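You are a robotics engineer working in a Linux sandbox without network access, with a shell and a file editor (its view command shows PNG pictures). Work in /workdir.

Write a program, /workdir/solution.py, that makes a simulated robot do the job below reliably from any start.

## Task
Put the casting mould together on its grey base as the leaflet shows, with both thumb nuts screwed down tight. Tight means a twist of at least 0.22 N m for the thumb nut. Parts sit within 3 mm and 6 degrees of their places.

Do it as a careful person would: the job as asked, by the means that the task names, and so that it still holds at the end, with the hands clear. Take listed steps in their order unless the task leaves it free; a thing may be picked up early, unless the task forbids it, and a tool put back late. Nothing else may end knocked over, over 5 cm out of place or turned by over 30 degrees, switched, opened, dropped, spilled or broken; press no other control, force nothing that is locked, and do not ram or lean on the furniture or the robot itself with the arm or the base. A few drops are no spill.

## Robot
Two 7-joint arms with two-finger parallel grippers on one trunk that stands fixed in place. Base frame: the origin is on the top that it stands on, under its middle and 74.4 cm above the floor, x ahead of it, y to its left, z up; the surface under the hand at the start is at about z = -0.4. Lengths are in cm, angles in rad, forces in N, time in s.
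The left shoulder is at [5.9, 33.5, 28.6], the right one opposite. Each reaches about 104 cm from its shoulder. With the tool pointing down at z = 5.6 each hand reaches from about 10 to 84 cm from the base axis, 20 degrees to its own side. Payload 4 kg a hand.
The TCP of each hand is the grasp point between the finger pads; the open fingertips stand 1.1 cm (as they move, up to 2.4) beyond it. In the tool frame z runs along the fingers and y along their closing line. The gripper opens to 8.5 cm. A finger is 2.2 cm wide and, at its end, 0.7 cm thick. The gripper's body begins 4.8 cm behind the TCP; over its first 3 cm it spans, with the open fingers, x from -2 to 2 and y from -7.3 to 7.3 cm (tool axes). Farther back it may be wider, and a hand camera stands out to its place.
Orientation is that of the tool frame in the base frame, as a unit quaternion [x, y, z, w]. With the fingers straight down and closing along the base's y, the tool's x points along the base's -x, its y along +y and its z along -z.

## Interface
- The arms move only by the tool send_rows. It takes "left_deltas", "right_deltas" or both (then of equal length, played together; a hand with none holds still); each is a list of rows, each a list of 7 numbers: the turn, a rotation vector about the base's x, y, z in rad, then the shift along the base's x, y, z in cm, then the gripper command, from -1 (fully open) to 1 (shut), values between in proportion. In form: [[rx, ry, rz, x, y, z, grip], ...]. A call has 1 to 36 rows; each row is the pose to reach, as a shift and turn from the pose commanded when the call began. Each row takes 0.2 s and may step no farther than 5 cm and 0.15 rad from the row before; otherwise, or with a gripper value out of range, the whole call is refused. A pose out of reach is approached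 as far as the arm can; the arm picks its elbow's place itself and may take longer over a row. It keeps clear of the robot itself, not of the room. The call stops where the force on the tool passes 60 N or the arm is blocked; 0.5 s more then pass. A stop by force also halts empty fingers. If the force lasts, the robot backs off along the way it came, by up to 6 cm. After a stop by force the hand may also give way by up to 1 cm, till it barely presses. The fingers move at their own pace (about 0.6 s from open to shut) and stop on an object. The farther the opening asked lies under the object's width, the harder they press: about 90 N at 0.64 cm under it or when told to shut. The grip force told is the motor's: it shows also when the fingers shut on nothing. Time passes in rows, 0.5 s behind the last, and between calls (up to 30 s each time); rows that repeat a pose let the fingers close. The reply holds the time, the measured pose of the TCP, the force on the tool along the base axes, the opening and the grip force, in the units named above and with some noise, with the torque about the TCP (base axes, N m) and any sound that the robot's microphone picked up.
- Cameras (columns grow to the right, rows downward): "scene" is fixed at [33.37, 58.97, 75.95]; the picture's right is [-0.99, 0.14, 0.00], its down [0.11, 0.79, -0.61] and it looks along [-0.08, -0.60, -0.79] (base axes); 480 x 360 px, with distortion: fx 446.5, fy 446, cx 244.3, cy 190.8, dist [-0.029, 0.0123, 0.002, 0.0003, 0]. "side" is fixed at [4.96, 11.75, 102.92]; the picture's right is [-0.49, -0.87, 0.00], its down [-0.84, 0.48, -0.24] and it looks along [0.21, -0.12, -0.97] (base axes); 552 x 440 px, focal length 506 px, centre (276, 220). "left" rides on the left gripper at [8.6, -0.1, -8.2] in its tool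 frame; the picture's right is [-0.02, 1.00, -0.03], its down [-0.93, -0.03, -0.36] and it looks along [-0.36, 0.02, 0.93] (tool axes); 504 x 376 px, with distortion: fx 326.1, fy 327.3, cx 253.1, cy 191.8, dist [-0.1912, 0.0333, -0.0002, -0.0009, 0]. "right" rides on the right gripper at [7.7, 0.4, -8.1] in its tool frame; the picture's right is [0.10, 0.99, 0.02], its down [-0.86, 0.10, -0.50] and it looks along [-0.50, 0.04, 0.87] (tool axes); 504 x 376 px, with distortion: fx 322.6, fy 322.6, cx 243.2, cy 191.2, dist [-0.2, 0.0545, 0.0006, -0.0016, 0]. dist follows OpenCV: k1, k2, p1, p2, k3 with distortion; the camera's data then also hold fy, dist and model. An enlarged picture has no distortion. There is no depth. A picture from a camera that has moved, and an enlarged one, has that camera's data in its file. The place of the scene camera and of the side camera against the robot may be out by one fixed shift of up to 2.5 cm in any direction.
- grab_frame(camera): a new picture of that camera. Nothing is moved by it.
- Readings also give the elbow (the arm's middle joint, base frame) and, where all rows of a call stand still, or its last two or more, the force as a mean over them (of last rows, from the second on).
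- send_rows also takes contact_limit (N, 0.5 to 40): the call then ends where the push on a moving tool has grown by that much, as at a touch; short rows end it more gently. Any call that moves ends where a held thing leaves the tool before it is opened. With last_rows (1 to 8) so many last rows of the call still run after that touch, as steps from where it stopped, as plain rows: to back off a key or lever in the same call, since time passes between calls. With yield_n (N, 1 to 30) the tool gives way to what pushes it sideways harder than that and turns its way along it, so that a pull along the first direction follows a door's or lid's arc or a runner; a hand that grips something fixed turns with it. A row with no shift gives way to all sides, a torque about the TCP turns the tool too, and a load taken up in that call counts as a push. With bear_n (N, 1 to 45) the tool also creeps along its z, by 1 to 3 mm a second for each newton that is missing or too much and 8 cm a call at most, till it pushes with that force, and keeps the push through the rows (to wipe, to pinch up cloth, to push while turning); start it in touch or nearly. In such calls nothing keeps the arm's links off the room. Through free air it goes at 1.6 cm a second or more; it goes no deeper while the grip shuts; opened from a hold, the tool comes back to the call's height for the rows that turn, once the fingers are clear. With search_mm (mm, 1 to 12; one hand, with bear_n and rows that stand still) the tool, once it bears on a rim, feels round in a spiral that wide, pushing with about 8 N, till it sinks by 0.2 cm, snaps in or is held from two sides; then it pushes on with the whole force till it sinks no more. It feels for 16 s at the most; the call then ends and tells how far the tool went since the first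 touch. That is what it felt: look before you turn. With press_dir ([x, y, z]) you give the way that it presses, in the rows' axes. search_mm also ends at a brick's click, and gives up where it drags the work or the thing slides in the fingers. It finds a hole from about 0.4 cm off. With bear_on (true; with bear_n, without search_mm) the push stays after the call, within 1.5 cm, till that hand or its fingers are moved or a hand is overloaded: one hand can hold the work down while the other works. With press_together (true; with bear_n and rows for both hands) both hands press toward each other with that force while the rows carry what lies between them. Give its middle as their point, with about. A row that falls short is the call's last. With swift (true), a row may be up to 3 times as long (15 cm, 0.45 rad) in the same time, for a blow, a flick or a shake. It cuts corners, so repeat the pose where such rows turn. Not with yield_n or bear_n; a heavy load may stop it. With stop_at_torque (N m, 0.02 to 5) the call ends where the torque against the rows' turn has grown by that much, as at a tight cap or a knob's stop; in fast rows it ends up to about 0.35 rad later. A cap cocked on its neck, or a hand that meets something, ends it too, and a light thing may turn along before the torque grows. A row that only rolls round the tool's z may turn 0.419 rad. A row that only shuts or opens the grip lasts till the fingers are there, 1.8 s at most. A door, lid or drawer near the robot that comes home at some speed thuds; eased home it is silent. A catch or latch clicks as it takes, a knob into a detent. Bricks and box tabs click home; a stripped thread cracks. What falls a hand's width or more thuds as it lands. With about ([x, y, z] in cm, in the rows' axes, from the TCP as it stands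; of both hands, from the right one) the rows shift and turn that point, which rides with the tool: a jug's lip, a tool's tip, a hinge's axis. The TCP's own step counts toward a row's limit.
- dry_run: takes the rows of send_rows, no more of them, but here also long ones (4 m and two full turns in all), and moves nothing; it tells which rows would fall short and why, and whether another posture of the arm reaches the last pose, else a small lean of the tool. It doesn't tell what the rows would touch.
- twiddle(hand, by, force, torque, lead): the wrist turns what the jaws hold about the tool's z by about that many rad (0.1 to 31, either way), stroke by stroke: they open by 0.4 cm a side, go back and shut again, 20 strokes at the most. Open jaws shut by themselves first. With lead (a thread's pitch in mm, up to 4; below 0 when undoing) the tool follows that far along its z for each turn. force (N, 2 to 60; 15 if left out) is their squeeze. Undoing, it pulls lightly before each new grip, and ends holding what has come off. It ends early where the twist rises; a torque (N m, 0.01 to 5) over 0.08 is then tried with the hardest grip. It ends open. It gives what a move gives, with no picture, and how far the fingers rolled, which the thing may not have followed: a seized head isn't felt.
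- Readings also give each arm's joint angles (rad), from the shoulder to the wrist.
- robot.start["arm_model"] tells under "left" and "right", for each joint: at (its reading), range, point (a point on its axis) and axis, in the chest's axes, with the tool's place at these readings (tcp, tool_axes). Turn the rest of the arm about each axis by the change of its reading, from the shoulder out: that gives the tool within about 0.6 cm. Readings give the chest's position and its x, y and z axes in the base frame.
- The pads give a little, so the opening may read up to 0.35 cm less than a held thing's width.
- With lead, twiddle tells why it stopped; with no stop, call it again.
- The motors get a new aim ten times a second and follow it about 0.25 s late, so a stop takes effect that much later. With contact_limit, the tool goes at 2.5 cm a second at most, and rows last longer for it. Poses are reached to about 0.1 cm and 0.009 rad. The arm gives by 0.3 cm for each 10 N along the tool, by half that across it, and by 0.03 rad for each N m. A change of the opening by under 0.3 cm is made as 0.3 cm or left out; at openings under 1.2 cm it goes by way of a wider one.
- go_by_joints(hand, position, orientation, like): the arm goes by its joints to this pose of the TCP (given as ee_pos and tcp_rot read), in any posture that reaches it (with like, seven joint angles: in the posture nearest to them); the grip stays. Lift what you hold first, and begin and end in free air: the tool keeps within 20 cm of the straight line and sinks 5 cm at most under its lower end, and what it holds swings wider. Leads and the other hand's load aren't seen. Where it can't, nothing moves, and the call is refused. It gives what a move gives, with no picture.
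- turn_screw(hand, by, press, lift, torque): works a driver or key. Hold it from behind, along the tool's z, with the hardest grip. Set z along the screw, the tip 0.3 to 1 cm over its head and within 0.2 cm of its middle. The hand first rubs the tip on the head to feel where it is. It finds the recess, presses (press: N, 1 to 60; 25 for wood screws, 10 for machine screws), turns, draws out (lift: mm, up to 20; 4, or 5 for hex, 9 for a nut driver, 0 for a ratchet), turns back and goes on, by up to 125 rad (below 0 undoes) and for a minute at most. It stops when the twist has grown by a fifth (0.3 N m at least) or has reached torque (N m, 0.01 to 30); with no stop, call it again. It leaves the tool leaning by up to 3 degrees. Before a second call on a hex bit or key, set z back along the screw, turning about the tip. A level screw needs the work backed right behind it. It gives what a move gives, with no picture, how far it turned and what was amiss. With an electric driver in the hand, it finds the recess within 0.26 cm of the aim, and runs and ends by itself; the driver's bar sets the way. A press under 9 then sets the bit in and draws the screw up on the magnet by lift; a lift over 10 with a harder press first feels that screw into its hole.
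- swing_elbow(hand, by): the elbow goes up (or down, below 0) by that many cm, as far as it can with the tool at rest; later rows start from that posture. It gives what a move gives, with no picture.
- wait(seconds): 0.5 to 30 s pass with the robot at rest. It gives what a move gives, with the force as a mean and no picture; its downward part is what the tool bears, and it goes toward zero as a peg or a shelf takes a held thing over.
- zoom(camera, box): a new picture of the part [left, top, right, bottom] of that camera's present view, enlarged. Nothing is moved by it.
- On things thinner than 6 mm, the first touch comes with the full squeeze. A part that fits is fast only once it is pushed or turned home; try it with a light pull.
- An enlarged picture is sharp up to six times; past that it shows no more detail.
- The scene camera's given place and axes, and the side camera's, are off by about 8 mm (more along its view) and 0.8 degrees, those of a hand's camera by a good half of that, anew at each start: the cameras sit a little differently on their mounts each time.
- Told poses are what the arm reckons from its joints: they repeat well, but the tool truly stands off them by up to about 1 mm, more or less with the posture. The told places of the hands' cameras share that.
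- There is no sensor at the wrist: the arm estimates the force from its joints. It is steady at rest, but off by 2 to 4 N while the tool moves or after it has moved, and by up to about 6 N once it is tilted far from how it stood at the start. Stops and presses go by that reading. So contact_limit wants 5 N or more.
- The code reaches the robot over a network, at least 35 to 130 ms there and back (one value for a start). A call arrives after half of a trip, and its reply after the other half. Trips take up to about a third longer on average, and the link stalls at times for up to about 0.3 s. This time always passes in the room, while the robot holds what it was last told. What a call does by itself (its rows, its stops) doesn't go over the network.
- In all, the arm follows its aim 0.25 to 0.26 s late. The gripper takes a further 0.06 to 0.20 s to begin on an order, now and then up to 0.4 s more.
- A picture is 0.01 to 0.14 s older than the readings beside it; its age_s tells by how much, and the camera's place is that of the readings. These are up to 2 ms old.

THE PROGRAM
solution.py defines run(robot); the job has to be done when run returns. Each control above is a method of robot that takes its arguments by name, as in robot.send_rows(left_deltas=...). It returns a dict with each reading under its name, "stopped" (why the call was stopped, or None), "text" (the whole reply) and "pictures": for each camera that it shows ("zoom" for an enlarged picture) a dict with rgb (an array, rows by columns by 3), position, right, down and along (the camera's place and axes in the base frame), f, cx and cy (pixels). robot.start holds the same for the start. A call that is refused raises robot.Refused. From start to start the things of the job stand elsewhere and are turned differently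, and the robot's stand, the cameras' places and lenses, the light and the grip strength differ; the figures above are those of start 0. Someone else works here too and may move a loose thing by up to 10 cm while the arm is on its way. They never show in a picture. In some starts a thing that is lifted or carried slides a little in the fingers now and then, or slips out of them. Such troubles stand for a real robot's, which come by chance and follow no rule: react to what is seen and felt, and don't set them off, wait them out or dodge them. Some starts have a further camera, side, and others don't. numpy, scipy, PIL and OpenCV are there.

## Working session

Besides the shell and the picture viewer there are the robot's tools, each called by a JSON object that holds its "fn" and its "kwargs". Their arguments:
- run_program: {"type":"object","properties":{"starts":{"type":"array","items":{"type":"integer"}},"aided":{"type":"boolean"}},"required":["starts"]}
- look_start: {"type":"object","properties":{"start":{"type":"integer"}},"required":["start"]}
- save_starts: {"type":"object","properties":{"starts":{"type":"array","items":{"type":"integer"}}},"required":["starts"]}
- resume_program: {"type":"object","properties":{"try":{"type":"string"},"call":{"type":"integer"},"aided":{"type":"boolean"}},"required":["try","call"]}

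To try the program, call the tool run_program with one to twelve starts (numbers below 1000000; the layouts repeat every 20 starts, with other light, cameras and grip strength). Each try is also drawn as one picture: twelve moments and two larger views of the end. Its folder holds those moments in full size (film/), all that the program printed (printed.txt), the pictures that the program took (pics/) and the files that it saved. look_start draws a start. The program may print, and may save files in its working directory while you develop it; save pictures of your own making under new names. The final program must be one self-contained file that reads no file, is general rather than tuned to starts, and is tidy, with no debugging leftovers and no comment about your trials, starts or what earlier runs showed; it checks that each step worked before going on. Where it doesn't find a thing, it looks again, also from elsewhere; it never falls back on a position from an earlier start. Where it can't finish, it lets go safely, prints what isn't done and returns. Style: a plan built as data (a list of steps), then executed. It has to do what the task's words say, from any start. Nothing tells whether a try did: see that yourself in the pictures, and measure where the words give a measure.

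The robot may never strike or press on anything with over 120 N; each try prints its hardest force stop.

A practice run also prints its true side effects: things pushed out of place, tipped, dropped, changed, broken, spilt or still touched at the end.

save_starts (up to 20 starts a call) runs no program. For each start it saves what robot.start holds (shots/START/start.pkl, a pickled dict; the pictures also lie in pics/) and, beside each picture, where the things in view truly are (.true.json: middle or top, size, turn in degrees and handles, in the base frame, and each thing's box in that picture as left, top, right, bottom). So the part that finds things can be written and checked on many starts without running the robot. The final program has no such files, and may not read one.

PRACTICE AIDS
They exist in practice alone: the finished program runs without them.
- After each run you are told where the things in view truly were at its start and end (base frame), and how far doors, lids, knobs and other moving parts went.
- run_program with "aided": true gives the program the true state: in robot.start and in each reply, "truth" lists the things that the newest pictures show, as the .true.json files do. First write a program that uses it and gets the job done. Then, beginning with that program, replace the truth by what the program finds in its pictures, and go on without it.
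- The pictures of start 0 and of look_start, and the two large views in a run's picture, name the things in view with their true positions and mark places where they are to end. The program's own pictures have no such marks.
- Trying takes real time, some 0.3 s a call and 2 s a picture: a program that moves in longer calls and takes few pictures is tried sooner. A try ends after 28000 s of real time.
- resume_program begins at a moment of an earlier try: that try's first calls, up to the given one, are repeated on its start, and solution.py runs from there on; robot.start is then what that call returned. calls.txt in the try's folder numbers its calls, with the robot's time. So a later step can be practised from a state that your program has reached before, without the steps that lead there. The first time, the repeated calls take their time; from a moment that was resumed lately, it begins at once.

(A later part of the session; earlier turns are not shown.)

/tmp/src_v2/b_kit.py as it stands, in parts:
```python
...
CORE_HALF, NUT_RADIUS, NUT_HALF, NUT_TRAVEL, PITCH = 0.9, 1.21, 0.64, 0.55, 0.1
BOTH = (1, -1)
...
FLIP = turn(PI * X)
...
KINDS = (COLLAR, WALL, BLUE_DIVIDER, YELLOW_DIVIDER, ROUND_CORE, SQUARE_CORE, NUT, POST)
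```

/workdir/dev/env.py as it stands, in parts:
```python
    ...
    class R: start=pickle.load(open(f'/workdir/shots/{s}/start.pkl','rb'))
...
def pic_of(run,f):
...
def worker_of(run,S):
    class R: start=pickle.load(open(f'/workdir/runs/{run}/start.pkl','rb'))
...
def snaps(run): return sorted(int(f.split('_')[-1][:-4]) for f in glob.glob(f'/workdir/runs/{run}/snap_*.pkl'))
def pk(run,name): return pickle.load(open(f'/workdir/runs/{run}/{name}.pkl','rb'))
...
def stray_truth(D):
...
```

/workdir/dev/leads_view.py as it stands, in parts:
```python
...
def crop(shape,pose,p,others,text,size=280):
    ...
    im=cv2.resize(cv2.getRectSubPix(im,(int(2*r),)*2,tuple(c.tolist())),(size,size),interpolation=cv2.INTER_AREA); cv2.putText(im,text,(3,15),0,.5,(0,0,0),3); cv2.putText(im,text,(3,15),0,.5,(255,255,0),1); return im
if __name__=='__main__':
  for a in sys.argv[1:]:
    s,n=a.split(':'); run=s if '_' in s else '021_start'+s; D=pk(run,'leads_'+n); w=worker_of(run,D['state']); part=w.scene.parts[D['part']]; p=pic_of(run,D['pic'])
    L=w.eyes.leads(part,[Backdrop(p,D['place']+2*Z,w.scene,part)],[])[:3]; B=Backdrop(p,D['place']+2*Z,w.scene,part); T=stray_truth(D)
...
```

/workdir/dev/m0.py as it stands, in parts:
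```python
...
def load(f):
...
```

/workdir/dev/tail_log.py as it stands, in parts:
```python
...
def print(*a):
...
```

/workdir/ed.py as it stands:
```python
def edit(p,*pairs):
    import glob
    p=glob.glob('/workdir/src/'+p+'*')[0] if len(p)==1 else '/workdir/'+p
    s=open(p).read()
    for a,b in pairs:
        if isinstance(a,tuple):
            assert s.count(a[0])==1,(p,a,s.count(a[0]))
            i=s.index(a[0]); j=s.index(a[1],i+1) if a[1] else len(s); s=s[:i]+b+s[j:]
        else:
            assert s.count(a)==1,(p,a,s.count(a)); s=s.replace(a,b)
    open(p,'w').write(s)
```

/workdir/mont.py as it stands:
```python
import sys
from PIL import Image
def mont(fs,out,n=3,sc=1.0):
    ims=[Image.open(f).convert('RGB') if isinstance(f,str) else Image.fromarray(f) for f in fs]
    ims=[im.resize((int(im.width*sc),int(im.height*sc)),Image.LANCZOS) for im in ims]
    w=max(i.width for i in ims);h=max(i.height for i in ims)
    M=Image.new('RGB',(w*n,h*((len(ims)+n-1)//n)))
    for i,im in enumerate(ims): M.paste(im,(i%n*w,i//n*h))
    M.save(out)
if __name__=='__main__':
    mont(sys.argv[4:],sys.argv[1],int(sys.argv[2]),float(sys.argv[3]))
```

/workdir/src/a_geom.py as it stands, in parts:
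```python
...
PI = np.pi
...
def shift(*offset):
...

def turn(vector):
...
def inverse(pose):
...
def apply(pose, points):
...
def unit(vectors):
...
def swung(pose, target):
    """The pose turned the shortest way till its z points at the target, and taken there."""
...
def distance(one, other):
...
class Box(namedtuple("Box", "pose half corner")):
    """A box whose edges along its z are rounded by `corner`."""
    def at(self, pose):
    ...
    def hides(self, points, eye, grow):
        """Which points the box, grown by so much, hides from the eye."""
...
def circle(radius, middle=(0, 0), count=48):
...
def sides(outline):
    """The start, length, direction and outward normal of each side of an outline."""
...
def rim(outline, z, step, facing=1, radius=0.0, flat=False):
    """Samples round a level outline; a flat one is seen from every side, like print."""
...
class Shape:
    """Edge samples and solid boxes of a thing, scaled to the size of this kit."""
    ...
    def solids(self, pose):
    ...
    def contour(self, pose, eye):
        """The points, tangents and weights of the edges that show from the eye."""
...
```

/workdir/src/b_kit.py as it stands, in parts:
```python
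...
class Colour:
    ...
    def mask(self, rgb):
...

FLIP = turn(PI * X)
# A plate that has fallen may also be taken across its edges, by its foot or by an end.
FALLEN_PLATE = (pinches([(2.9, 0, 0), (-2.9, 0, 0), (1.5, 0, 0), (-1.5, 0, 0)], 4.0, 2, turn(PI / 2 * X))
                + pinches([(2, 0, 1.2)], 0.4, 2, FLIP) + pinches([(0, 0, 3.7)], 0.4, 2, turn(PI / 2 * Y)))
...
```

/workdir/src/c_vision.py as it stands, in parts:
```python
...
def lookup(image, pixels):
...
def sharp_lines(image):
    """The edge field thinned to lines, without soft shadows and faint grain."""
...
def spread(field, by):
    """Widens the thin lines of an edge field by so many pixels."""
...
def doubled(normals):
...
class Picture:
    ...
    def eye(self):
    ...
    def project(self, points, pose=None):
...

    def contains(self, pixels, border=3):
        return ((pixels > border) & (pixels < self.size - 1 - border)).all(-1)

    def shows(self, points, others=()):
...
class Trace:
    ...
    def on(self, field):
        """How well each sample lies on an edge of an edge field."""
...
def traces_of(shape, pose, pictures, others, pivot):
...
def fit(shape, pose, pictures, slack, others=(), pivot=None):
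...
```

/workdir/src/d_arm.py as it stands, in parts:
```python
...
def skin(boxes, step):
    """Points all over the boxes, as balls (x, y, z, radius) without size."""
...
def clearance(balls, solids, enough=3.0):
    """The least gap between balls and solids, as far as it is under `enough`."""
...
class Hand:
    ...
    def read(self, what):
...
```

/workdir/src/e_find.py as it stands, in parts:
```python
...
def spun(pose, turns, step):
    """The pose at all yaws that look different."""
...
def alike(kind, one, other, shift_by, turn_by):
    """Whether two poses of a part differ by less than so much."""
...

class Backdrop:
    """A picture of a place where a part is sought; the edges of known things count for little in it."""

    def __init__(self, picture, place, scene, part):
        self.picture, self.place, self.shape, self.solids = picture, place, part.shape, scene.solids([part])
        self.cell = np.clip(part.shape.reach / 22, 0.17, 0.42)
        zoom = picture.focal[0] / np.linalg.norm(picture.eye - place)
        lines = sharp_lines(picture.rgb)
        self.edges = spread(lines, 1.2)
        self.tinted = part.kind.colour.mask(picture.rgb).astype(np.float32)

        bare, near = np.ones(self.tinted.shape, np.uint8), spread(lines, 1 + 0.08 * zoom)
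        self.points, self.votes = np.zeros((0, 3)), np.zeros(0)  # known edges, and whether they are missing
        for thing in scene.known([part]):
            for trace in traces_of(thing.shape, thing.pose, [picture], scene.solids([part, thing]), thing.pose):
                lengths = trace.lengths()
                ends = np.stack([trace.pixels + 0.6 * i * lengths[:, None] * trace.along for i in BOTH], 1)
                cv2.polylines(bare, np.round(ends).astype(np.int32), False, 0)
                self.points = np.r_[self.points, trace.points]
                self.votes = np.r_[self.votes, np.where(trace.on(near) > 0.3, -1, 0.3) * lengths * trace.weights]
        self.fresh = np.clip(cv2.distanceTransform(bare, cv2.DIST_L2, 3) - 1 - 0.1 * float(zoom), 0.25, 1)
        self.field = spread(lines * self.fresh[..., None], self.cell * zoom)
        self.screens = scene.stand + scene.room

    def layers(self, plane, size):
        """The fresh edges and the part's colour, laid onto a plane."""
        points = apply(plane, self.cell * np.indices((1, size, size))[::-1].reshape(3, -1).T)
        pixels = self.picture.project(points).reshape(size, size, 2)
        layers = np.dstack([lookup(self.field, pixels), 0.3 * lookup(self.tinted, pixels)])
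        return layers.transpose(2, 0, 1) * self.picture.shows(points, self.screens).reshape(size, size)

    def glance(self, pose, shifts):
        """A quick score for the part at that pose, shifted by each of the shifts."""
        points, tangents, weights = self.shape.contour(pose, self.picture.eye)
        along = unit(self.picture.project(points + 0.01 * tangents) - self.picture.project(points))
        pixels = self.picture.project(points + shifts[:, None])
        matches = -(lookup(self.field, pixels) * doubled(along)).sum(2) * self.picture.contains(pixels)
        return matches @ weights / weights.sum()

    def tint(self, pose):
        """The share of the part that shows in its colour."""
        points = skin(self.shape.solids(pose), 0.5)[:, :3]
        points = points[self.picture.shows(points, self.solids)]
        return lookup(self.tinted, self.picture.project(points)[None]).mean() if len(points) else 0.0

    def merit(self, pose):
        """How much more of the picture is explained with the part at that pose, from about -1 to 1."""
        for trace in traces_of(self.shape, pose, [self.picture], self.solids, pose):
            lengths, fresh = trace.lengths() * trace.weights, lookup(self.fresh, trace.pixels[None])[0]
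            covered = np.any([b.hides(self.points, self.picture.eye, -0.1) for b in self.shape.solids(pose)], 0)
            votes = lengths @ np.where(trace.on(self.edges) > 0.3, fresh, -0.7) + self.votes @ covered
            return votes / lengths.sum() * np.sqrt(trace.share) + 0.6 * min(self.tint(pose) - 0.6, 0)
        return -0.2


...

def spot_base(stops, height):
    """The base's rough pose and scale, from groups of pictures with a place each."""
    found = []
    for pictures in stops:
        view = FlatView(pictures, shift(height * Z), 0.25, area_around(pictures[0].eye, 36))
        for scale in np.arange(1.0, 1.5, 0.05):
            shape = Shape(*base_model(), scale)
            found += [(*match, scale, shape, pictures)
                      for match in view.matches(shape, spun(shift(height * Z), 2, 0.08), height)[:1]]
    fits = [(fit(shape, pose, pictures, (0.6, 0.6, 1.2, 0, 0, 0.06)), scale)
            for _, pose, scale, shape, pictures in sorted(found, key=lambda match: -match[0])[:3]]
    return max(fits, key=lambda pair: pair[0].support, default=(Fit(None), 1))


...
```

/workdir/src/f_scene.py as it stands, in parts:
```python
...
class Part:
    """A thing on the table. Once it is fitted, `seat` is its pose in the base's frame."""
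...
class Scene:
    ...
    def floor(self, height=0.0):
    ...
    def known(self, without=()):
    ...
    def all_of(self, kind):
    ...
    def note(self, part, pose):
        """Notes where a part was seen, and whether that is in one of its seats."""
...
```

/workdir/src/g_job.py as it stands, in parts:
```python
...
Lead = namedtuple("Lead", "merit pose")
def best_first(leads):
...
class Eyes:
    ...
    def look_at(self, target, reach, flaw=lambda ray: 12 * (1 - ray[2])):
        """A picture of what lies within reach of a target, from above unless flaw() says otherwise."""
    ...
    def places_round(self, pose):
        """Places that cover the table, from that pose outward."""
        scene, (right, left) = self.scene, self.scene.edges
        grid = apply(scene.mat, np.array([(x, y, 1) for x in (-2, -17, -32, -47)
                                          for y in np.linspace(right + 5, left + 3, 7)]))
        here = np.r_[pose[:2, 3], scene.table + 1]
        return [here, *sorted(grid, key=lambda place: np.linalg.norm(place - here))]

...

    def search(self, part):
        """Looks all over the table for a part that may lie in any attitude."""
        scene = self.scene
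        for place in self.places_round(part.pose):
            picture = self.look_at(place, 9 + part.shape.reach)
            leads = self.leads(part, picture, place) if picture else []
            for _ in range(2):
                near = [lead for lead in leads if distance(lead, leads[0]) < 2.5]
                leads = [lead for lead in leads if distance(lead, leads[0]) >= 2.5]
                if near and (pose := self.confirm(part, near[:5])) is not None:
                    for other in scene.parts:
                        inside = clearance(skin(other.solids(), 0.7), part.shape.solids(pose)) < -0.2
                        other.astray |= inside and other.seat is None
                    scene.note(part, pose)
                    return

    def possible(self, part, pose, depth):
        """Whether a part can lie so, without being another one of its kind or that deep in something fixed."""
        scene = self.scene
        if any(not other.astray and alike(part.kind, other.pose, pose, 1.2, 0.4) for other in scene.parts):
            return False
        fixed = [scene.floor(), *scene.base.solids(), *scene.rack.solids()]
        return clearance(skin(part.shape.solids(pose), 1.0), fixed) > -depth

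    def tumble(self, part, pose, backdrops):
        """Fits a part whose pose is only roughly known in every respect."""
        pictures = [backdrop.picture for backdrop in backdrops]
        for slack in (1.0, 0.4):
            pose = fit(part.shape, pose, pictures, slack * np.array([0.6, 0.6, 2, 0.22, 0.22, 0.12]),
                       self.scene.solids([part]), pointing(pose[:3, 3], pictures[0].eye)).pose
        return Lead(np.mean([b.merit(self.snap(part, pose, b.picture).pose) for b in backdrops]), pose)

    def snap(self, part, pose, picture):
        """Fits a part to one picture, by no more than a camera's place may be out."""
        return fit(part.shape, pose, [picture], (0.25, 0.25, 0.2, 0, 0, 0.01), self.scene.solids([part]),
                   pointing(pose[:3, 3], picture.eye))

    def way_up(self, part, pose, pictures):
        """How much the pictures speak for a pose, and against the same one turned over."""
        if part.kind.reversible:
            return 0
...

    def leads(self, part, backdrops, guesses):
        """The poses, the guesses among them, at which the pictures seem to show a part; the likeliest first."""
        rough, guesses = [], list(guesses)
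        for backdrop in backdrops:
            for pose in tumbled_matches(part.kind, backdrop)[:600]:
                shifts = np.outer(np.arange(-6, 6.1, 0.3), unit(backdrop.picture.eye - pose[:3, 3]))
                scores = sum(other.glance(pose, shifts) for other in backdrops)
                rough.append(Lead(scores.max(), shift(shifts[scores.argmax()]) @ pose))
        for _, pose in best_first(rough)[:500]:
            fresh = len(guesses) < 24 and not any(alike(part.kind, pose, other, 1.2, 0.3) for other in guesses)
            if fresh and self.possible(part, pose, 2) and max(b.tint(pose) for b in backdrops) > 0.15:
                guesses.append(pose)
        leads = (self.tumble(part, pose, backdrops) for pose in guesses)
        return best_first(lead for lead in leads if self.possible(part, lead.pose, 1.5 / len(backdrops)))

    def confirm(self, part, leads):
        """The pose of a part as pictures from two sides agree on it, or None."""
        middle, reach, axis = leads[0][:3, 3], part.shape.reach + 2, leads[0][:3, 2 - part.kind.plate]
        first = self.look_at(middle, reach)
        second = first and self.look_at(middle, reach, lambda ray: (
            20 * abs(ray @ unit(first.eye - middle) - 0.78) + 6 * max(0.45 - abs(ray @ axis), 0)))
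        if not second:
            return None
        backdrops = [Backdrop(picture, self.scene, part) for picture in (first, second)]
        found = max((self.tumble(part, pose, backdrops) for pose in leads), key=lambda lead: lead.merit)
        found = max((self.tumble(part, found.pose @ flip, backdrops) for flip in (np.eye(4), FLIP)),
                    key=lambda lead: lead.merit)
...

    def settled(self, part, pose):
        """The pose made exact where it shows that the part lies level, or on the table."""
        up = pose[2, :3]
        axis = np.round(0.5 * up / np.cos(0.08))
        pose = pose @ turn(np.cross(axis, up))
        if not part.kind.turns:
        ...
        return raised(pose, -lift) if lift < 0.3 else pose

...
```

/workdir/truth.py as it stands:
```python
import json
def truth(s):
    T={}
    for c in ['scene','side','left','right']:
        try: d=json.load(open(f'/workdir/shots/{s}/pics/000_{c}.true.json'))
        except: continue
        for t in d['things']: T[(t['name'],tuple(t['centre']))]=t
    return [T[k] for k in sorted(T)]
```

View /workdir/v/a.png

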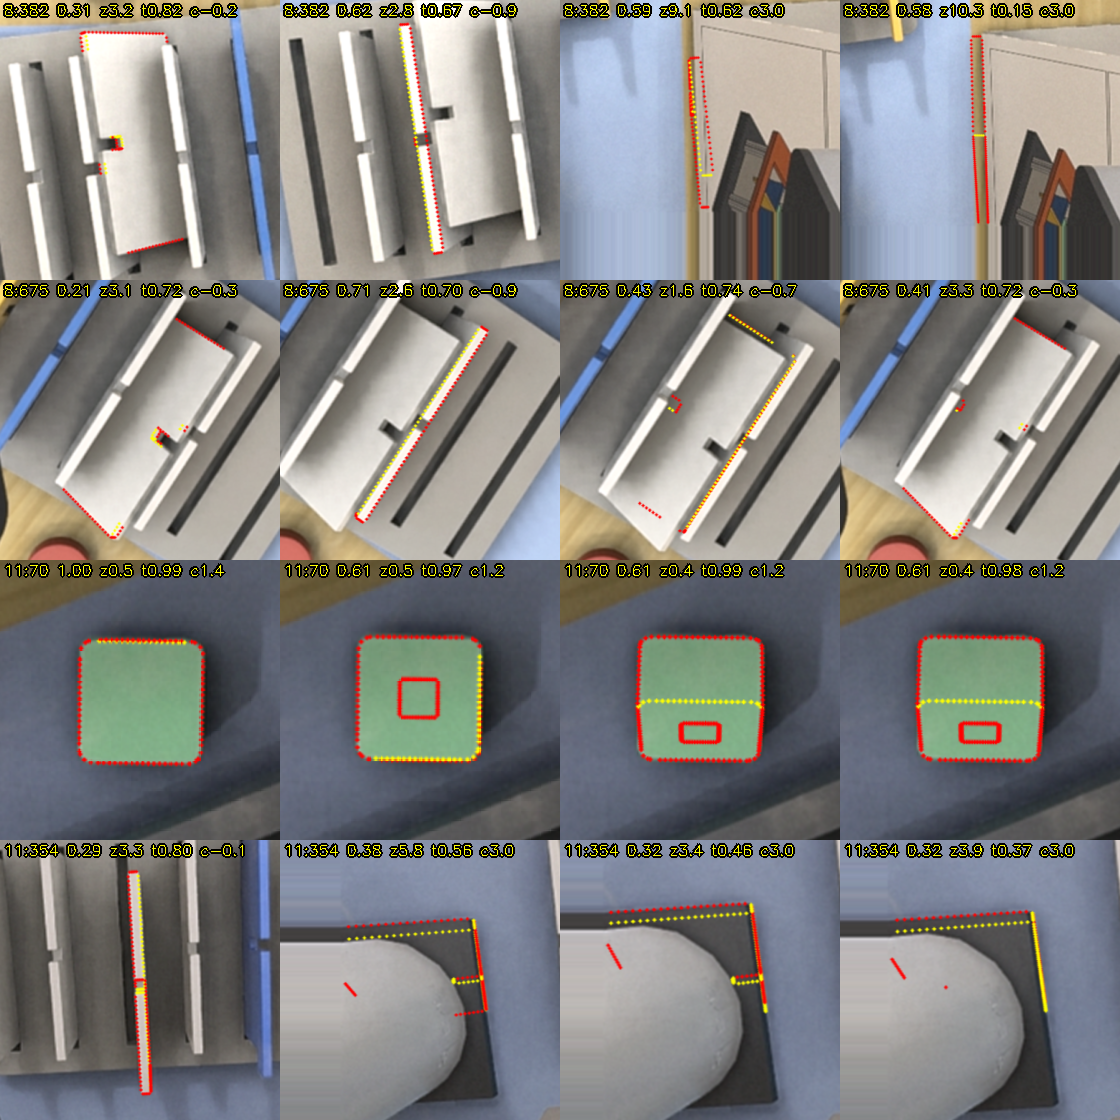

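```bash
cd /workdir && cat > /tmp/e.py <<'EOF'
from ed import edit
edit('e',
(('class Backdrop:','def spot_base('),'''class Backdrop:
    """A picture of a place where a part is sought; the edges of known things count for little in it."""

    def __init__(self, picture, place, scene, part):
        self.picture, self.place, self.shape, self.solids = picture, place, part.shape, scene.solids([part])
        self.cell = float(np.clip(part.shape.reach / 22, 0.19, 0.42))
        zoom = float(picture.focal[0] / np.linalg.norm(picture.eye - place))
        heed = self.heed(scene)
        lines = sharp_lines(picture.rgb)
        self.edges, self.tinted = spread(lines, 1.2), part.kind.colour.mask(picture.rgb) * np.ceil(heed)
        self.points, self.votes = np.zeros((0, 3)), np.zeros(0)  # known edges, and whether they seem covered
        bare = np.ones(heed.shape, np.uint8)
        for thing in scene.known([part]):
            others = scene.solids([part, thing])
            pose = fit(thing.shape, thing.pose, [picture], (0.3, 0.3, 0.05, 0, 0, 0.01), others).pose
            for trace in traces_of(thing.shape, pose, [picture], others, pose):
                lengths = trace.lengths()
                ends = np.stack([trace.pixels + 0.6 * i * lengths[:, None] * trace.along for i in BOTH], 1)
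                cv2.polylines(bare, np.round(ends).astype(np.int32), False, 0)
                self.points = np.r_[self.points, trace.points]
                self.votes = np.r_[self.votes, np.where(trace.on(self.edges) > 0.3, -1, 0.3) * lengths * trace.weights]
        self.fresh = heed * np.clip(cv2.distanceTransform(bare, cv2.DIST_L2, 3) - 1 - 0.07 * zoom, 0.25, 1)
        self.field = spread(lines * self.fresh[..., None], self.cell * zoom)

    def heed(self, scene):
        """A weight for each pixel: none on the robot and the room, and little on the mat's border."""
        picture = self.picture
        grid = np.dstack(np.meshgrid(*(np.arange(2, length, 4) for length in picture.size)))
        ground = picture.ground(grid.reshape(-1, 2), scene.table)
        x, y, _ = apply(inverse(scene.mat), ground).T
        weights = np.where(np.abs([x, *(y - edge for edge in scene.edges)]).min(0) < 0.6, 0.4, 1)
        for solid in scene.stand + scene.room + picture.fingers:
            weights *= ~solid.hides(ground, picture.eye, 0.5)
        weights *= picture.contains(grid).ravel()
        return cv2.resize(np.float32(weights).reshape(grid.shape[:2]), picture.size)

    def promising(self):
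        """Whether the part's colour shows by fresh edges."""
        return (self.tinted * (np.linalg.norm(self.field, axis=2) > 0.5)).sum() > 150

    def layers(self, plane, size):
        """The fresh edges and the part's colour, laid onto a plane."""
        pixels = self.picture.project(apply(plane, self.cell * np.indices((size, size, 1)).T[0]))
        return [*lookup(self.field, pixels).transpose(2, 0, 1), 0.3 * lookup(self.tinted, pixels)]

    def glance(self, pose, shifts):
        """A quick score for the part at that pose, shifted by each of the shifts."""
        points, tangents, weights = self.shape.contour(pose, self.picture.eye)
        along = unit(self.picture.project(points + 0.01 * tangents) - self.picture.project(points))
        edges = lookup(self.field, self.picture.project(points + shifts[:, None]))
        return -(edges * doubled(along)).sum(2) @ weights / weights.sum()

    def tint(self, pose):
        """The share of the part that shows in its colour."""
        points = skin(self.shape.solids(pose), 0.5)[:, :3]
        points = points[self.picture.shows(points, self.solids)]
        return lookup(self.tinted, self.picture.project(points)[None]).mean() if len(points) else 0.0

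    def verdict(self, pose):
        """How much the picture speaks for the part at that pose (about -1 to 1), and how much of it shows."""
        for trace in traces_of(self.shape, pose, [self.picture], self.solids, pose):
            lengths, fresh = trace.lengths() * trace.weights, lookup(self.fresh, trace.pixels[None])[0]
            covered = np.any([b.hides(self.points, self.picture.eye, -0.15) for b in self.shape.solids(pose)], 0)
            votes = lengths @ np.where(trace.on(self.edges) > 0.2, fresh, -0.6) + self.votes @ covered
            return votes / lengths.sum() + min(self.tint(pose) - 0.5, 0), trace.share
        return 0.0, 0.0


def tumbled_matches(kind, backdrop, count, size=128):
    """Rough poses, in any attitude, at which a part may lie: the best ones, and their mirror images."""
    shape, cell, camera = backdrop.shape, backdrop.cell, backdrop.picture.pose
    planes = [swung(camera, backdrop.place) @ shift(depth * Z - (X + Y) * cell * size / 2) for depth in (6, 2, -2, -6)]
    spectra, found = rfft2(np.float32([backdrop.layers(plane, size) for plane in planes])), []
    rolls, surface = spun(np.eye(4), 1, 2 * cell / shape.reach), skin(shape.boxes, 2 * cell)[:, :3]
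    attitudes = [turn((PI - lean) * X) @ spin for lean in np.arange(0, 1.6, PI / 14)
                 for spin in spun(np.eye(4), kind.turns, 0.24 / max(np.sin(lean), 0.01))]
    for attitude in (attitude for attitude in attitudes if abs(attitude[2, 1]) >= 0.25 * kind.plate):
        points, tangents, weights = shape.contour(attitude, -1e4 * Z)
        stencils = np.zeros((len(rolls), size, size, 3), np.float32)
        for roll, stencil in zip(rolls, stencils):
            x, y, _ = np.round(apply(roll, points) / cell).astype(int).T
            wanted = -doubled(apply(roll, tangents)) * weights[:, None]
            np.add.at(stencil[..., :2], (y, x), wanted / np.linalg.norm(wanted, axis=1).sum())
            x, y, _ = np.round(apply(roll @ attitude, surface) / cell).astype(int).T
            np.add.at(stencil[..., 2], (y, x), 1 / len(x))
        products = np.einsum("rijc,pcij->rpij", rfft2(stencils, axes=(1, 2)).conj(), spectra)
        for roll, scores in zip(rolls, irfft2(products)):
            index, y, x = np.unravel_index(scores.argmax(), scores.shape)
            found.append((scores.max(), apply(planes[index], cell * np.array([x, y, 0])), roll @ attitude))
    return [swung(camera, middle) @ np.diag((1, 1, i, 1)) @ attitude @ np.diag((1, i, 1, 1))
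            for _, middle, attitude in sorted(found, key=lambda match: -match[0])[:count] for i in BOTH]


'''))
edit('c',('''    def contains(self, pixels''','''    def ground(self, pixels, height):
        """The points at that height which pixels of a picture without distortion show."""
        rays = np.c_[(pixels - self.centre) / self.focal, np.ones(len(pixels))] @ self.pose[:3, :3].T
        return self.eye + rays * (height - self.eye[2]) / np.minimum(rays[:, 2:], -0.05)

    def contains(self, pixels'''))
edit('g',
('''[(x, y, 1) for x in''','''[(x, y, 3) for x in'''),
('''scene.table + 1]''','''scene.table + 3]'''),
(('    def search(self','    def snap('),'''    def search(self, part):
        """Looks all over the table for a part that may lie in any attitude."""
        scene = self.scene
        for place in self.places_round(part.pose):
            leads = [lead.pose for lead in self.leads(part, self.views(part, place, 9), []) if lead.merit > 0.2]
            for _ in range(2):
                near = [lead for lead in leads if distance(lead, leads[0]) < 4]
                leads = [lead for lead in leads if distance(lead, leads[0]) >= 4]
                if near and (pose := self.confirm(part, near[:4])) is not None:
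                    for other in scene.parts:
                        inside = clearance(skin(other.solids(), 0.7), part.shape.solids(pose)) < -0.3
                        other.astray |= inside and other.seat is None
                    scene.note(part, pose)
                    return

    def views(self, part, place, border):
        """Pictures of a place from above and, if that one is promising, from two more sides."""
        things, rays, backdrops = self.scene.things([part]), [], []
        points = place + np.c_[circle(1, count=6), np.ones(6)]

        def flaw(ray):
            hidden = np.any([solid.hides(points, place + 35 * ray, 0) for solid in things], 0).mean()
            return 5 * hidden + sum(16 * abs(ray @ other - 0.72) for other in rays) if rays else 12 * (1 - ray[2])

        while len(rays) < 3 and (picture := self.look_at(place, part.shape.reach + border, flaw)):
            rays.append(unit(picture.eye - place))
            backdrops.append(Backdrop(picture, place, self.scene, part))
            if not backdrops[0].promising():
                return []
        return backdrops

    def possible(self, part, pose, error):
        """Whether, within that error, a part rests so on something, and is not another one of its kind."""
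        scene = self.scene
        if any(alike(part.kind, other.pose, pose @ flip, 1.2, 0.4) for other in scene.known() for flip in WAYS_UP
               if other.kind is part.kind):
            return False
        return abs(clearance(skin(part.shape.solids(pose), 0.8), [scene.floor(), *scene.things([part])])) < error

    def tumble(self, part, pose, backdrops):
        """Fits a part whose pose is only roughly known in every respect."""
        pictures = [backdrop.picture for backdrop in backdrops]
        for slack in (1.0, 0.4):
            pose = fit(part.shape, pose, pictures, slack * np.repeat((0.6, 0.2), 3), self.scene.solids([part])).pose
        scores, shares = np.transpose([b.verdict(self.snap(part, pose, b.picture).pose) for b in backdrops])
        return Lead(scores @ shares / (0.8 * shares + 0.2).sum(), pose)

'''),
(('    def leads(self','    def settled('),'''    def leads(self, part, backdrops, guesses):
        """The poses, the guesses among them, at which the pictures seem to show a part; the likeliest first."""
        rough, guesses = [], list(guesses)
        for backdrop in backdrops:
            for pose in tumbled_matches(part.kind, backdrop, 300):
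                shifts = np.outer(np.arange(-9, 9.1, 0.3), unit(backdrop.picture.eye - pose[:3, 3]))
                scores = sum(other.glance(pose, shifts) for other in backdrops)
                rough.append(Lead(scores.max(), shift(shifts[scores.argmax()]) @ pose))
        for _, pose in best_first(rough)[:500]:
            fresh = len(guesses) < 14 and not any(alike(part.kind, pose, other, 1.2, 0.35) for other in guesses)
            if fresh and self.possible(part, pose, 1.8) and max(b.tint(pose) for b in backdrops) > 0.15:
                guesses.append(pose)
        leads = best_first(self.tumble(part, pose, backdrops) for pose in guesses)
        leads += [self.tumble(part, lead.pose @ FLIP, backdrops) for lead in leads[:2]]
        return best_first(lead for lead in leads if self.possible(part, lead.pose, 0.7))

    def confirm(self, part, guesses):
        """The pose of a part as near pictures from three sides agree on it, or None."""
        backdrops = self.views(part, guesses[0][:3, 3], 2.5)
        leads = self.leads(part, backdrops, guesses) if len(backdrops) > 1 else []
        if not leads or leads[0].merit < 0.35:
            return None
        overturned = self.way_up(part, leads[0].pose, [backdrop.picture for backdrop in backdrops]) < 0
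        return self.settled(part, leads[0].pose @ WAYS_UP[int(overturned)])

'''))
edit('b',('''FLIP = turn(PI * X)
''','''FLIP = turn(PI * X)
WAYS_UP = (np.eye(4), FLIP)
'''))
EOF
PYTHONPATH=. python3 /tmp/e.py; cat > dev/confirm_test.py <<'EOF'
exec(open('/workdir/dev/env.py').read())
# runs the multi-view finder, without guesses, on the saved pairs
half=int(sys.argv[1]); only=sys.argv[2:]; i=0; cnt={}
for f in sorted(glob.glob('/workdir/runs/021_*/confirm_*.pkl'),key=lambda f:(f.split('/')[-2],int(f.split('_')[-1][:-4]))):
    run=f.split('/')[-2]; n=f.split('_')[-1][:-4]; D=pickle.load(open(f,'rb')); name=D['state']['parts'][D['part']][0]
    if len(D['pics'])<2: continue
    place=D['leads'][0][:3,3]; t=min(stray_truth(D),key=lambda t:np.linalg.norm(t['centre']-place),default=None)
    pos=t is not None and np.linalg.norm(t['centre']-place)<6
    key=(run,name,pos); cnt[key]=cnt.get(key,0)+1
    if (f'{run[9:]}:{n}' not in only) if only else cnt[key]>(5 if pos and 'wall' in name else 3): continue
    i+=1
    if i%2!=half: continue
    w=worker_of(run,D['state']); part=w.scene.parts[D['part']]; t0=time.time(); B=[Backdrop(pic_of(run,p),place,w.scene,part) for p in D['pics']]
    L=w.eyes.leads(part,B,[])
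    def tag(P):
        if t is None or np.linalg.norm(P[:3,3]-t['centre'])>.7: return ''
        return '*%.0f'%abs(np.degrees(np.arccos(np.clip(P[2,2],-1,1)))-t['tilt'])
    print(f'{run[9:]}:{n}','+' if pos else '-',name.split()[0][0]+name.split()[1][:4],'%.0fs'%(time.time()-t0),int(B[0].promising()),' '.join('%.2f%s'%(l.merit,tag(l.pose)) for l in L[:4]),'up %.1f'%w.eyes.way_up(part,L[0].pose,[b.picture for b in B]) if L else '',flush=True)
EOF
(python3 dev/confirm_test.py 0 > /tmp/o0 2>&1 & python3 dev/confirm_test.py 1 > /tmp/o1 2>&1; wait); cat /tmp/o0 /tmp/o1 | sort
```

```text
10:125 + rcore 10s 1 0.87*178 0.83*174 0.82*2 0.82*2 up 1.6
11:157 + rcore 9s 1 0.83*0 0.82*0 0.82*0 0.74*4 up 0.4
11:244 + cpost 15s 1 0.83*0 0.83*180 0.83*0 0.83*180 up 0.0
11:359 + mwall 19s 1 0.56*1 0.56*0 0.54*179 0.52*180 up 2.3
11:557 - tnut 10s 1 0.10 0.04 -0.07 -0.07 up 0.8
11:561 - tnut 10s 1 0.11 -0.09 -0.14 -0.14 up -0.2
11:566 - tnut 10s 1 -0.02 -0.17 -0.17 -0.20 up -0.5
11:73 + score 13s 1 0.90*1 0.89*1 0.89*1 0.58*179 up 10.0
11:77 + score 12s 1 0.70*1 0.69*2 0.69*1 0.68*2 up 9.8
11:81 + score 12s 1 0.73*0 0.73*0 0.72*0 0.72*0 up 10.2
5:192 + cpost 16s 1 0.73*0 0.73*0 0.73*0 0.73*0 up 0.0
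5:367 + mwall 19s 1 1.18*0 0.96*6 0.95*0 0.95*0 up 20.3
5:458 + bdivi 21s 1 0.43*0 0.43*0 0.30*179 0.30*179 up 10.2
5:475 + bdivi 20s 1 0.61*1 0.58*1 0.35 0.15 up 17.8
5:496 + bdivi 20s 1 0.80*0 0.61*148 0.61 0.60*148 up 15.1
5:503 - bdivi 21s 1 0.78*0 0.76*0 0.46*148 0.45*148 up 8.2
5:598 + pcoll 26s 1 0.97*0 0.97*0 0.96*170 0.96*170 up 0.0
5:90 + score 12s 1 0.93*1 0.93*1 0.92*1 0.63*179 up 10.2
7:112 + score 12s 1 0.96*0 0.96*0 0.96*0 0.95*180 up 9.0
7:117 + score 13s 1 0.81*1 0.81*1 0.80*1 0.76*180 up 9.8
7:186 + rcore 11s 1 0.85*1 0.82*1 0.79*179 0.79*179 up 0.4
8:178 + rcore 11s 1 0.72*0 0.69*0 0.54*1 0.53*1 up 6.1
8:266 + cpost 16s 1 0.79*0 0.79*0 0.79*0 0.79*180 up 0.0
8:389 - mwall 19s 1 0.08 -0.00 -0.02 -0.11 up -0.5
8:392 - mwall 20s 1 0.48*3 0.47*3 0.46*83 0.46*83 up 3.8
8:395 - mwall 20s 1 0.11 0.11 0.11 0.10 up 2.2
8:669 + mwall 19s 1 0.51*1 0.51*1 0.46*87 0.46*87 up 5.9
8:673 + mwall 19s 1 0.56*1 0.53*1 0.52*85 0.35*88 up 5.3
8:683 + mwall 19s 1 0.57*2 0.50*84 0.50*84 0.10 up 6.6
8:717 + mwall 19s 1 0.61*0 0.37*0 0.33*86 0.32*87 up 5.2
8:721 + mwall 19s 1 0.31*2 0.31*85 0.07 0.06 up 3.3
8:73 - score 13s 1 0.89 0.89 0.84 0.84 up 10.2
8:77 - score 13s 1 0.83 0.82 0.80 0.79 up 10.2
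8:82 - score 13s 1 0.78 0.76 0.72 0.72 up 10.2
9:160 + rcore 10s 1 0.54*2 0.54*2 0.53*2 0.20*176 up 7.2
9:231 + cpost 15s 1 0.95*180 0.95*180 0.94*0 0.94*0 up 0.0
9:352 + mwall 18s 1 0.89*0 0.79*6 0.74*0 0.66*6 up 18.8
9:523 + ydivi 20s 1 0.87*0 0.87*0 0.87*0 0.78*4 up 93.3
9:613 - tnut 10s 1 0.68 0.68 0.68 0.67 up 17.1
9:73 - score 12s 1  
9:76 - score 12s 1  
9:79 - score 10s 0  
9:83 + score 12s 1 0.76*1 0.75*1 0.75*0 0.62*1 up 5.8
```

```bash
cd /workdir && cat > dev/t.py <<'EOF'
__name__='x'; exec(open('/workdir/dev/leads_view.py').read().replace("__name__","''"))
rows=[]
for a in sys.argv[1:]:
    s,n=a.split(':'); run='021_start'+s; D=pk(run,'confirm_'+n); w=worker_of(run,D['state']); part=w.scene.parts[D['part']]; place=D['leads'][0][:3,3]
    B=[Backdrop(pic_of(run,p),place,w.scene,part) for p in D['pics']]; L=w.eyes.leads(part,B,[]); P=next((l.pose for l in L if l.pose[2,2]<-.9),L[0].pose)
    print(a,P[:3,3],[ (t['centre'],t['tilt']) for t in D['truth'] if t['name']==part.kind.name],[(p.pose[:3,3].round(1),p.astray) for p in w.scene.all_of(part.kind)])
    E=Shape(part.shape.edges(np.eye(4))[::40],part.shape.boxes); E.reach=part.shape.reach=1.3
    rows.append(np.hstack([crop(sh,w.eyes.snap(part,P,b.picture).pose,b.picture,b.solids,a) for b in B for sh in (E,part.shape)]))
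Image.fromarray(np.vstack(rows)).save('v/a.png')
EOF
sed -i "s/^__name__='x'; //" dev/t.py; python3 dev/t.py 10:125 7:186 8:73
```

```text
10:125 [23.625 23.596  3.116] [([13.8, -8.7, 0.9], 0), ([23.6, 23.6, 3.0], 180)] [(array([13.9, -8.7,  1. ]), False), (array([17.9, 22.6, 12.5]), True)]
7:186 [27.749 -2.293  2.718] [([27.7, -2.3, 2.7], 180), ([45.8, 13.7, 0.4], 0)] [(array([33.9,  2.7, 11.9]), True), (array([45.8, 13.8,  0.4]), False)]
8:73 [43.206 19.872  0.489] [] [(array([44.6,  0.1,  0.5]), False), (array([40.2, 11.6, 12.1]), True)]
```

View /workdir/v/a.png

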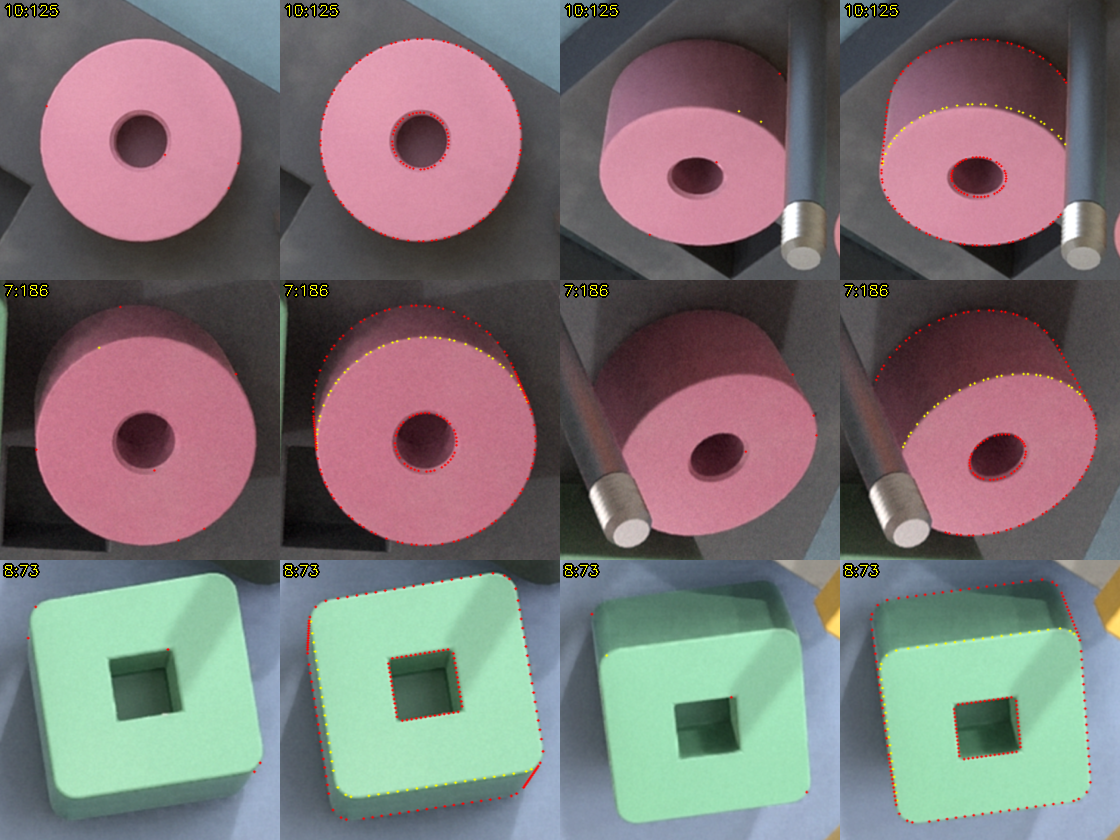

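```bash
cd /workdir && cat > /tmp/e.py <<'EOF'
from ed import edit
edit('e',('spread(lines, 1.2), part.kind','spread(lines, max(1.2, 0.04 * zoom)), part.kind'))
edit('g',
(('''            seen = self.snap(part, pose, picture).pose''','''        return total'''),'''            seen, lines = self.snap(part, pose, picture).pose, sharp_lines(picture.rgb)
            weight = unit(apply(inverse(pose), picture.eye))[1] ** 2 if part.kind.plate else 0.2
            for sign, flip in zip(BOTH, WAYS_UP):
                for trace in traces_of(telling, seen @ flip, [picture], solids, seen):
                    found = trace.on(spread(lines, max(1.2, 0.04 * trace.zoom))) > 0.2
                    total += sign * weight * trace.weights @ (found - 0.5)
'''))
edit('b',('rim(circle(0.45), -CORE_HALF','rim(circle(0.44), -CORE_HALF'))
EOF
PYTHONPATH=. python3 /tmp/e.py; cat > dev/up_test.py <<'EOF'
exec(open('/workdir/dev/env.py').read())
import collections
for run in sys.argv[1:]:
    w=worker_of(run,pk(run,'snap_%d'%snaps(run)[0])); R=collections.defaultdict(list); K={k.name:k for k in KINDS}
    for f in pk(run,'fits'):
        if f['fn']!='check_held' or f['support']<=.5 or K[f['name']].reversible: continue
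        k=K[f['name']]; part=Part(k,w.scene.shapes[k],f['pose']); w.scene.solids=lambda *a:[Box(*b) for b in f['others']]
        R[k.name].append((w.eyes.way_up(part,f['pose'],[pic_of(run,p) for p in f['pics']]),f['n']))
    print(run,' '.join('%s %.1f/%.1f%s'%(k[0]+k.split()[1][:2],min(v)[0],np.median([x[0] for x in v]),[(round(float(a),1),n) for a,n in v if a<-1] or '') for k,v in R.items()),flush=True)
EOF
(python3 dev/up_test.py 018_start{0,1,2,3,4,6} > /tmp/o0 2>&1 & python3 dev/up_test.py 021_start{5,7,8,9,10,11} > /tmp/o1 2>&1; wait); cat /tmp/o0 /tmp/o1; (python3 dev/confirm_test.py 0 10:125 7:186 11:157 9:160 8:178 8:392 8:721 11:359 9:613 11:557 > /tmp/o0 2>&1 & python3 dev/confirm_test.py 1 10:125 7:186 11:157 9:160 8:178 8:392 8:721 11:359 9:613 11:557 > /tmp/o1 2>&1; wait); cat /tmp/o0 /tmp/o1 | sort
```

```text
018_start0 sco 6.7/8.6 rco 3.9/7.8 mwa 5.0/9.5 bdi 13.4/15.0 ydi 42.1/44.7 tnu 12.6/14.5
018_start1 sco 4.9/6.2 rco 3.9/4.5 mwa 2.1/6.8 bdi 8.3/10.6 ydi 40.7/42.4
018_start2 sco 5.1/7.6 rco 3.9/5.9 mwa -11.6/4.3[(-11.6, 358), (-10.0, 361), (-9.7, 366)] bdi 9.9/11.9
018_start3 sco 5.1/5.5 rco 3.9/3.9 mwa 2.2/7.0 bdi 17.7/18.8 ydi 41.9/46.3 tnu 14.1/15.6
018_start4 sco 7.8/9.4 rco 3.9/4.4 mwa 3.4/9.3 bdi 16.1/16.4 ydi 57.7/60.8 tnu 15.1/20.1
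018_start6 sco 4.9/7.6 rco 3.9/6.0 mwa 1.9/9.0 bdi 36.9/39.8 ydi 48.2/49.5
021_start5 sco 5.1/6.2 rco 5.1/6.1 mwa 3.1/5.8 bdi 28.6/33.7 ydi 27.5/28.0 tnu 16.8/17.1
021_start7 sco 6.5/7.2 rco 4.4/6.1
021_start8 sco 7.0/7.4 rco 5.6/6.1 mwa 7.4/7.6
021_start9 sco 5.1/6.5 rco 3.3/3.7 mwa 2.3/9.8 bdi 45.0/46.9 ydi 13.2/26.7 tnu 13.5/16.4
021_start10 sco 5.1/5.1 rco 1.5/4.9
021_start11 sco 5.1/7.0 rco 7.2/7.7 mwa 3.6/4.3 bdi 28.6/29.9 ydi 43.4/44.0
10:125 + rcore 10s 1 0.94*3 0.94*3 0.92*178 0.90*178 up 7.8
11:157 + rcore 10s 1 0.84*0 0.84*0 0.83*0 0.76*4 up 2.7
11:359 + mwall 19s 1 0.56*1 0.56*0 0.54*179 0.52*180 up 2.1
11:557 - tnut 10s 1 0.10 0.06 -0.07 -0.07 up 1.9
7:186 + rcore 10s 1 0.95*1 0.95*1 0.81*179 0.81*177 up 7.8
8:178 + rcore 11s 1 0.73*0 0.72*0 0.62*1 0.61*1 up 5.8
8:392 - mwall 19s 1 0.48*3 0.47*3 0.46*83 0.46*83 up 4.6
8:721 + mwall 19s 1 0.31*2 0.31*85 0.07 0.06 up 2.9
9:160 + rcore 9s 1 0.56*2 0.55*2 0.54*2 0.24*176 up 7.8
9:613 - tnut 9s 1 0.77 0.77 0.76 0.75 up 16.5
```

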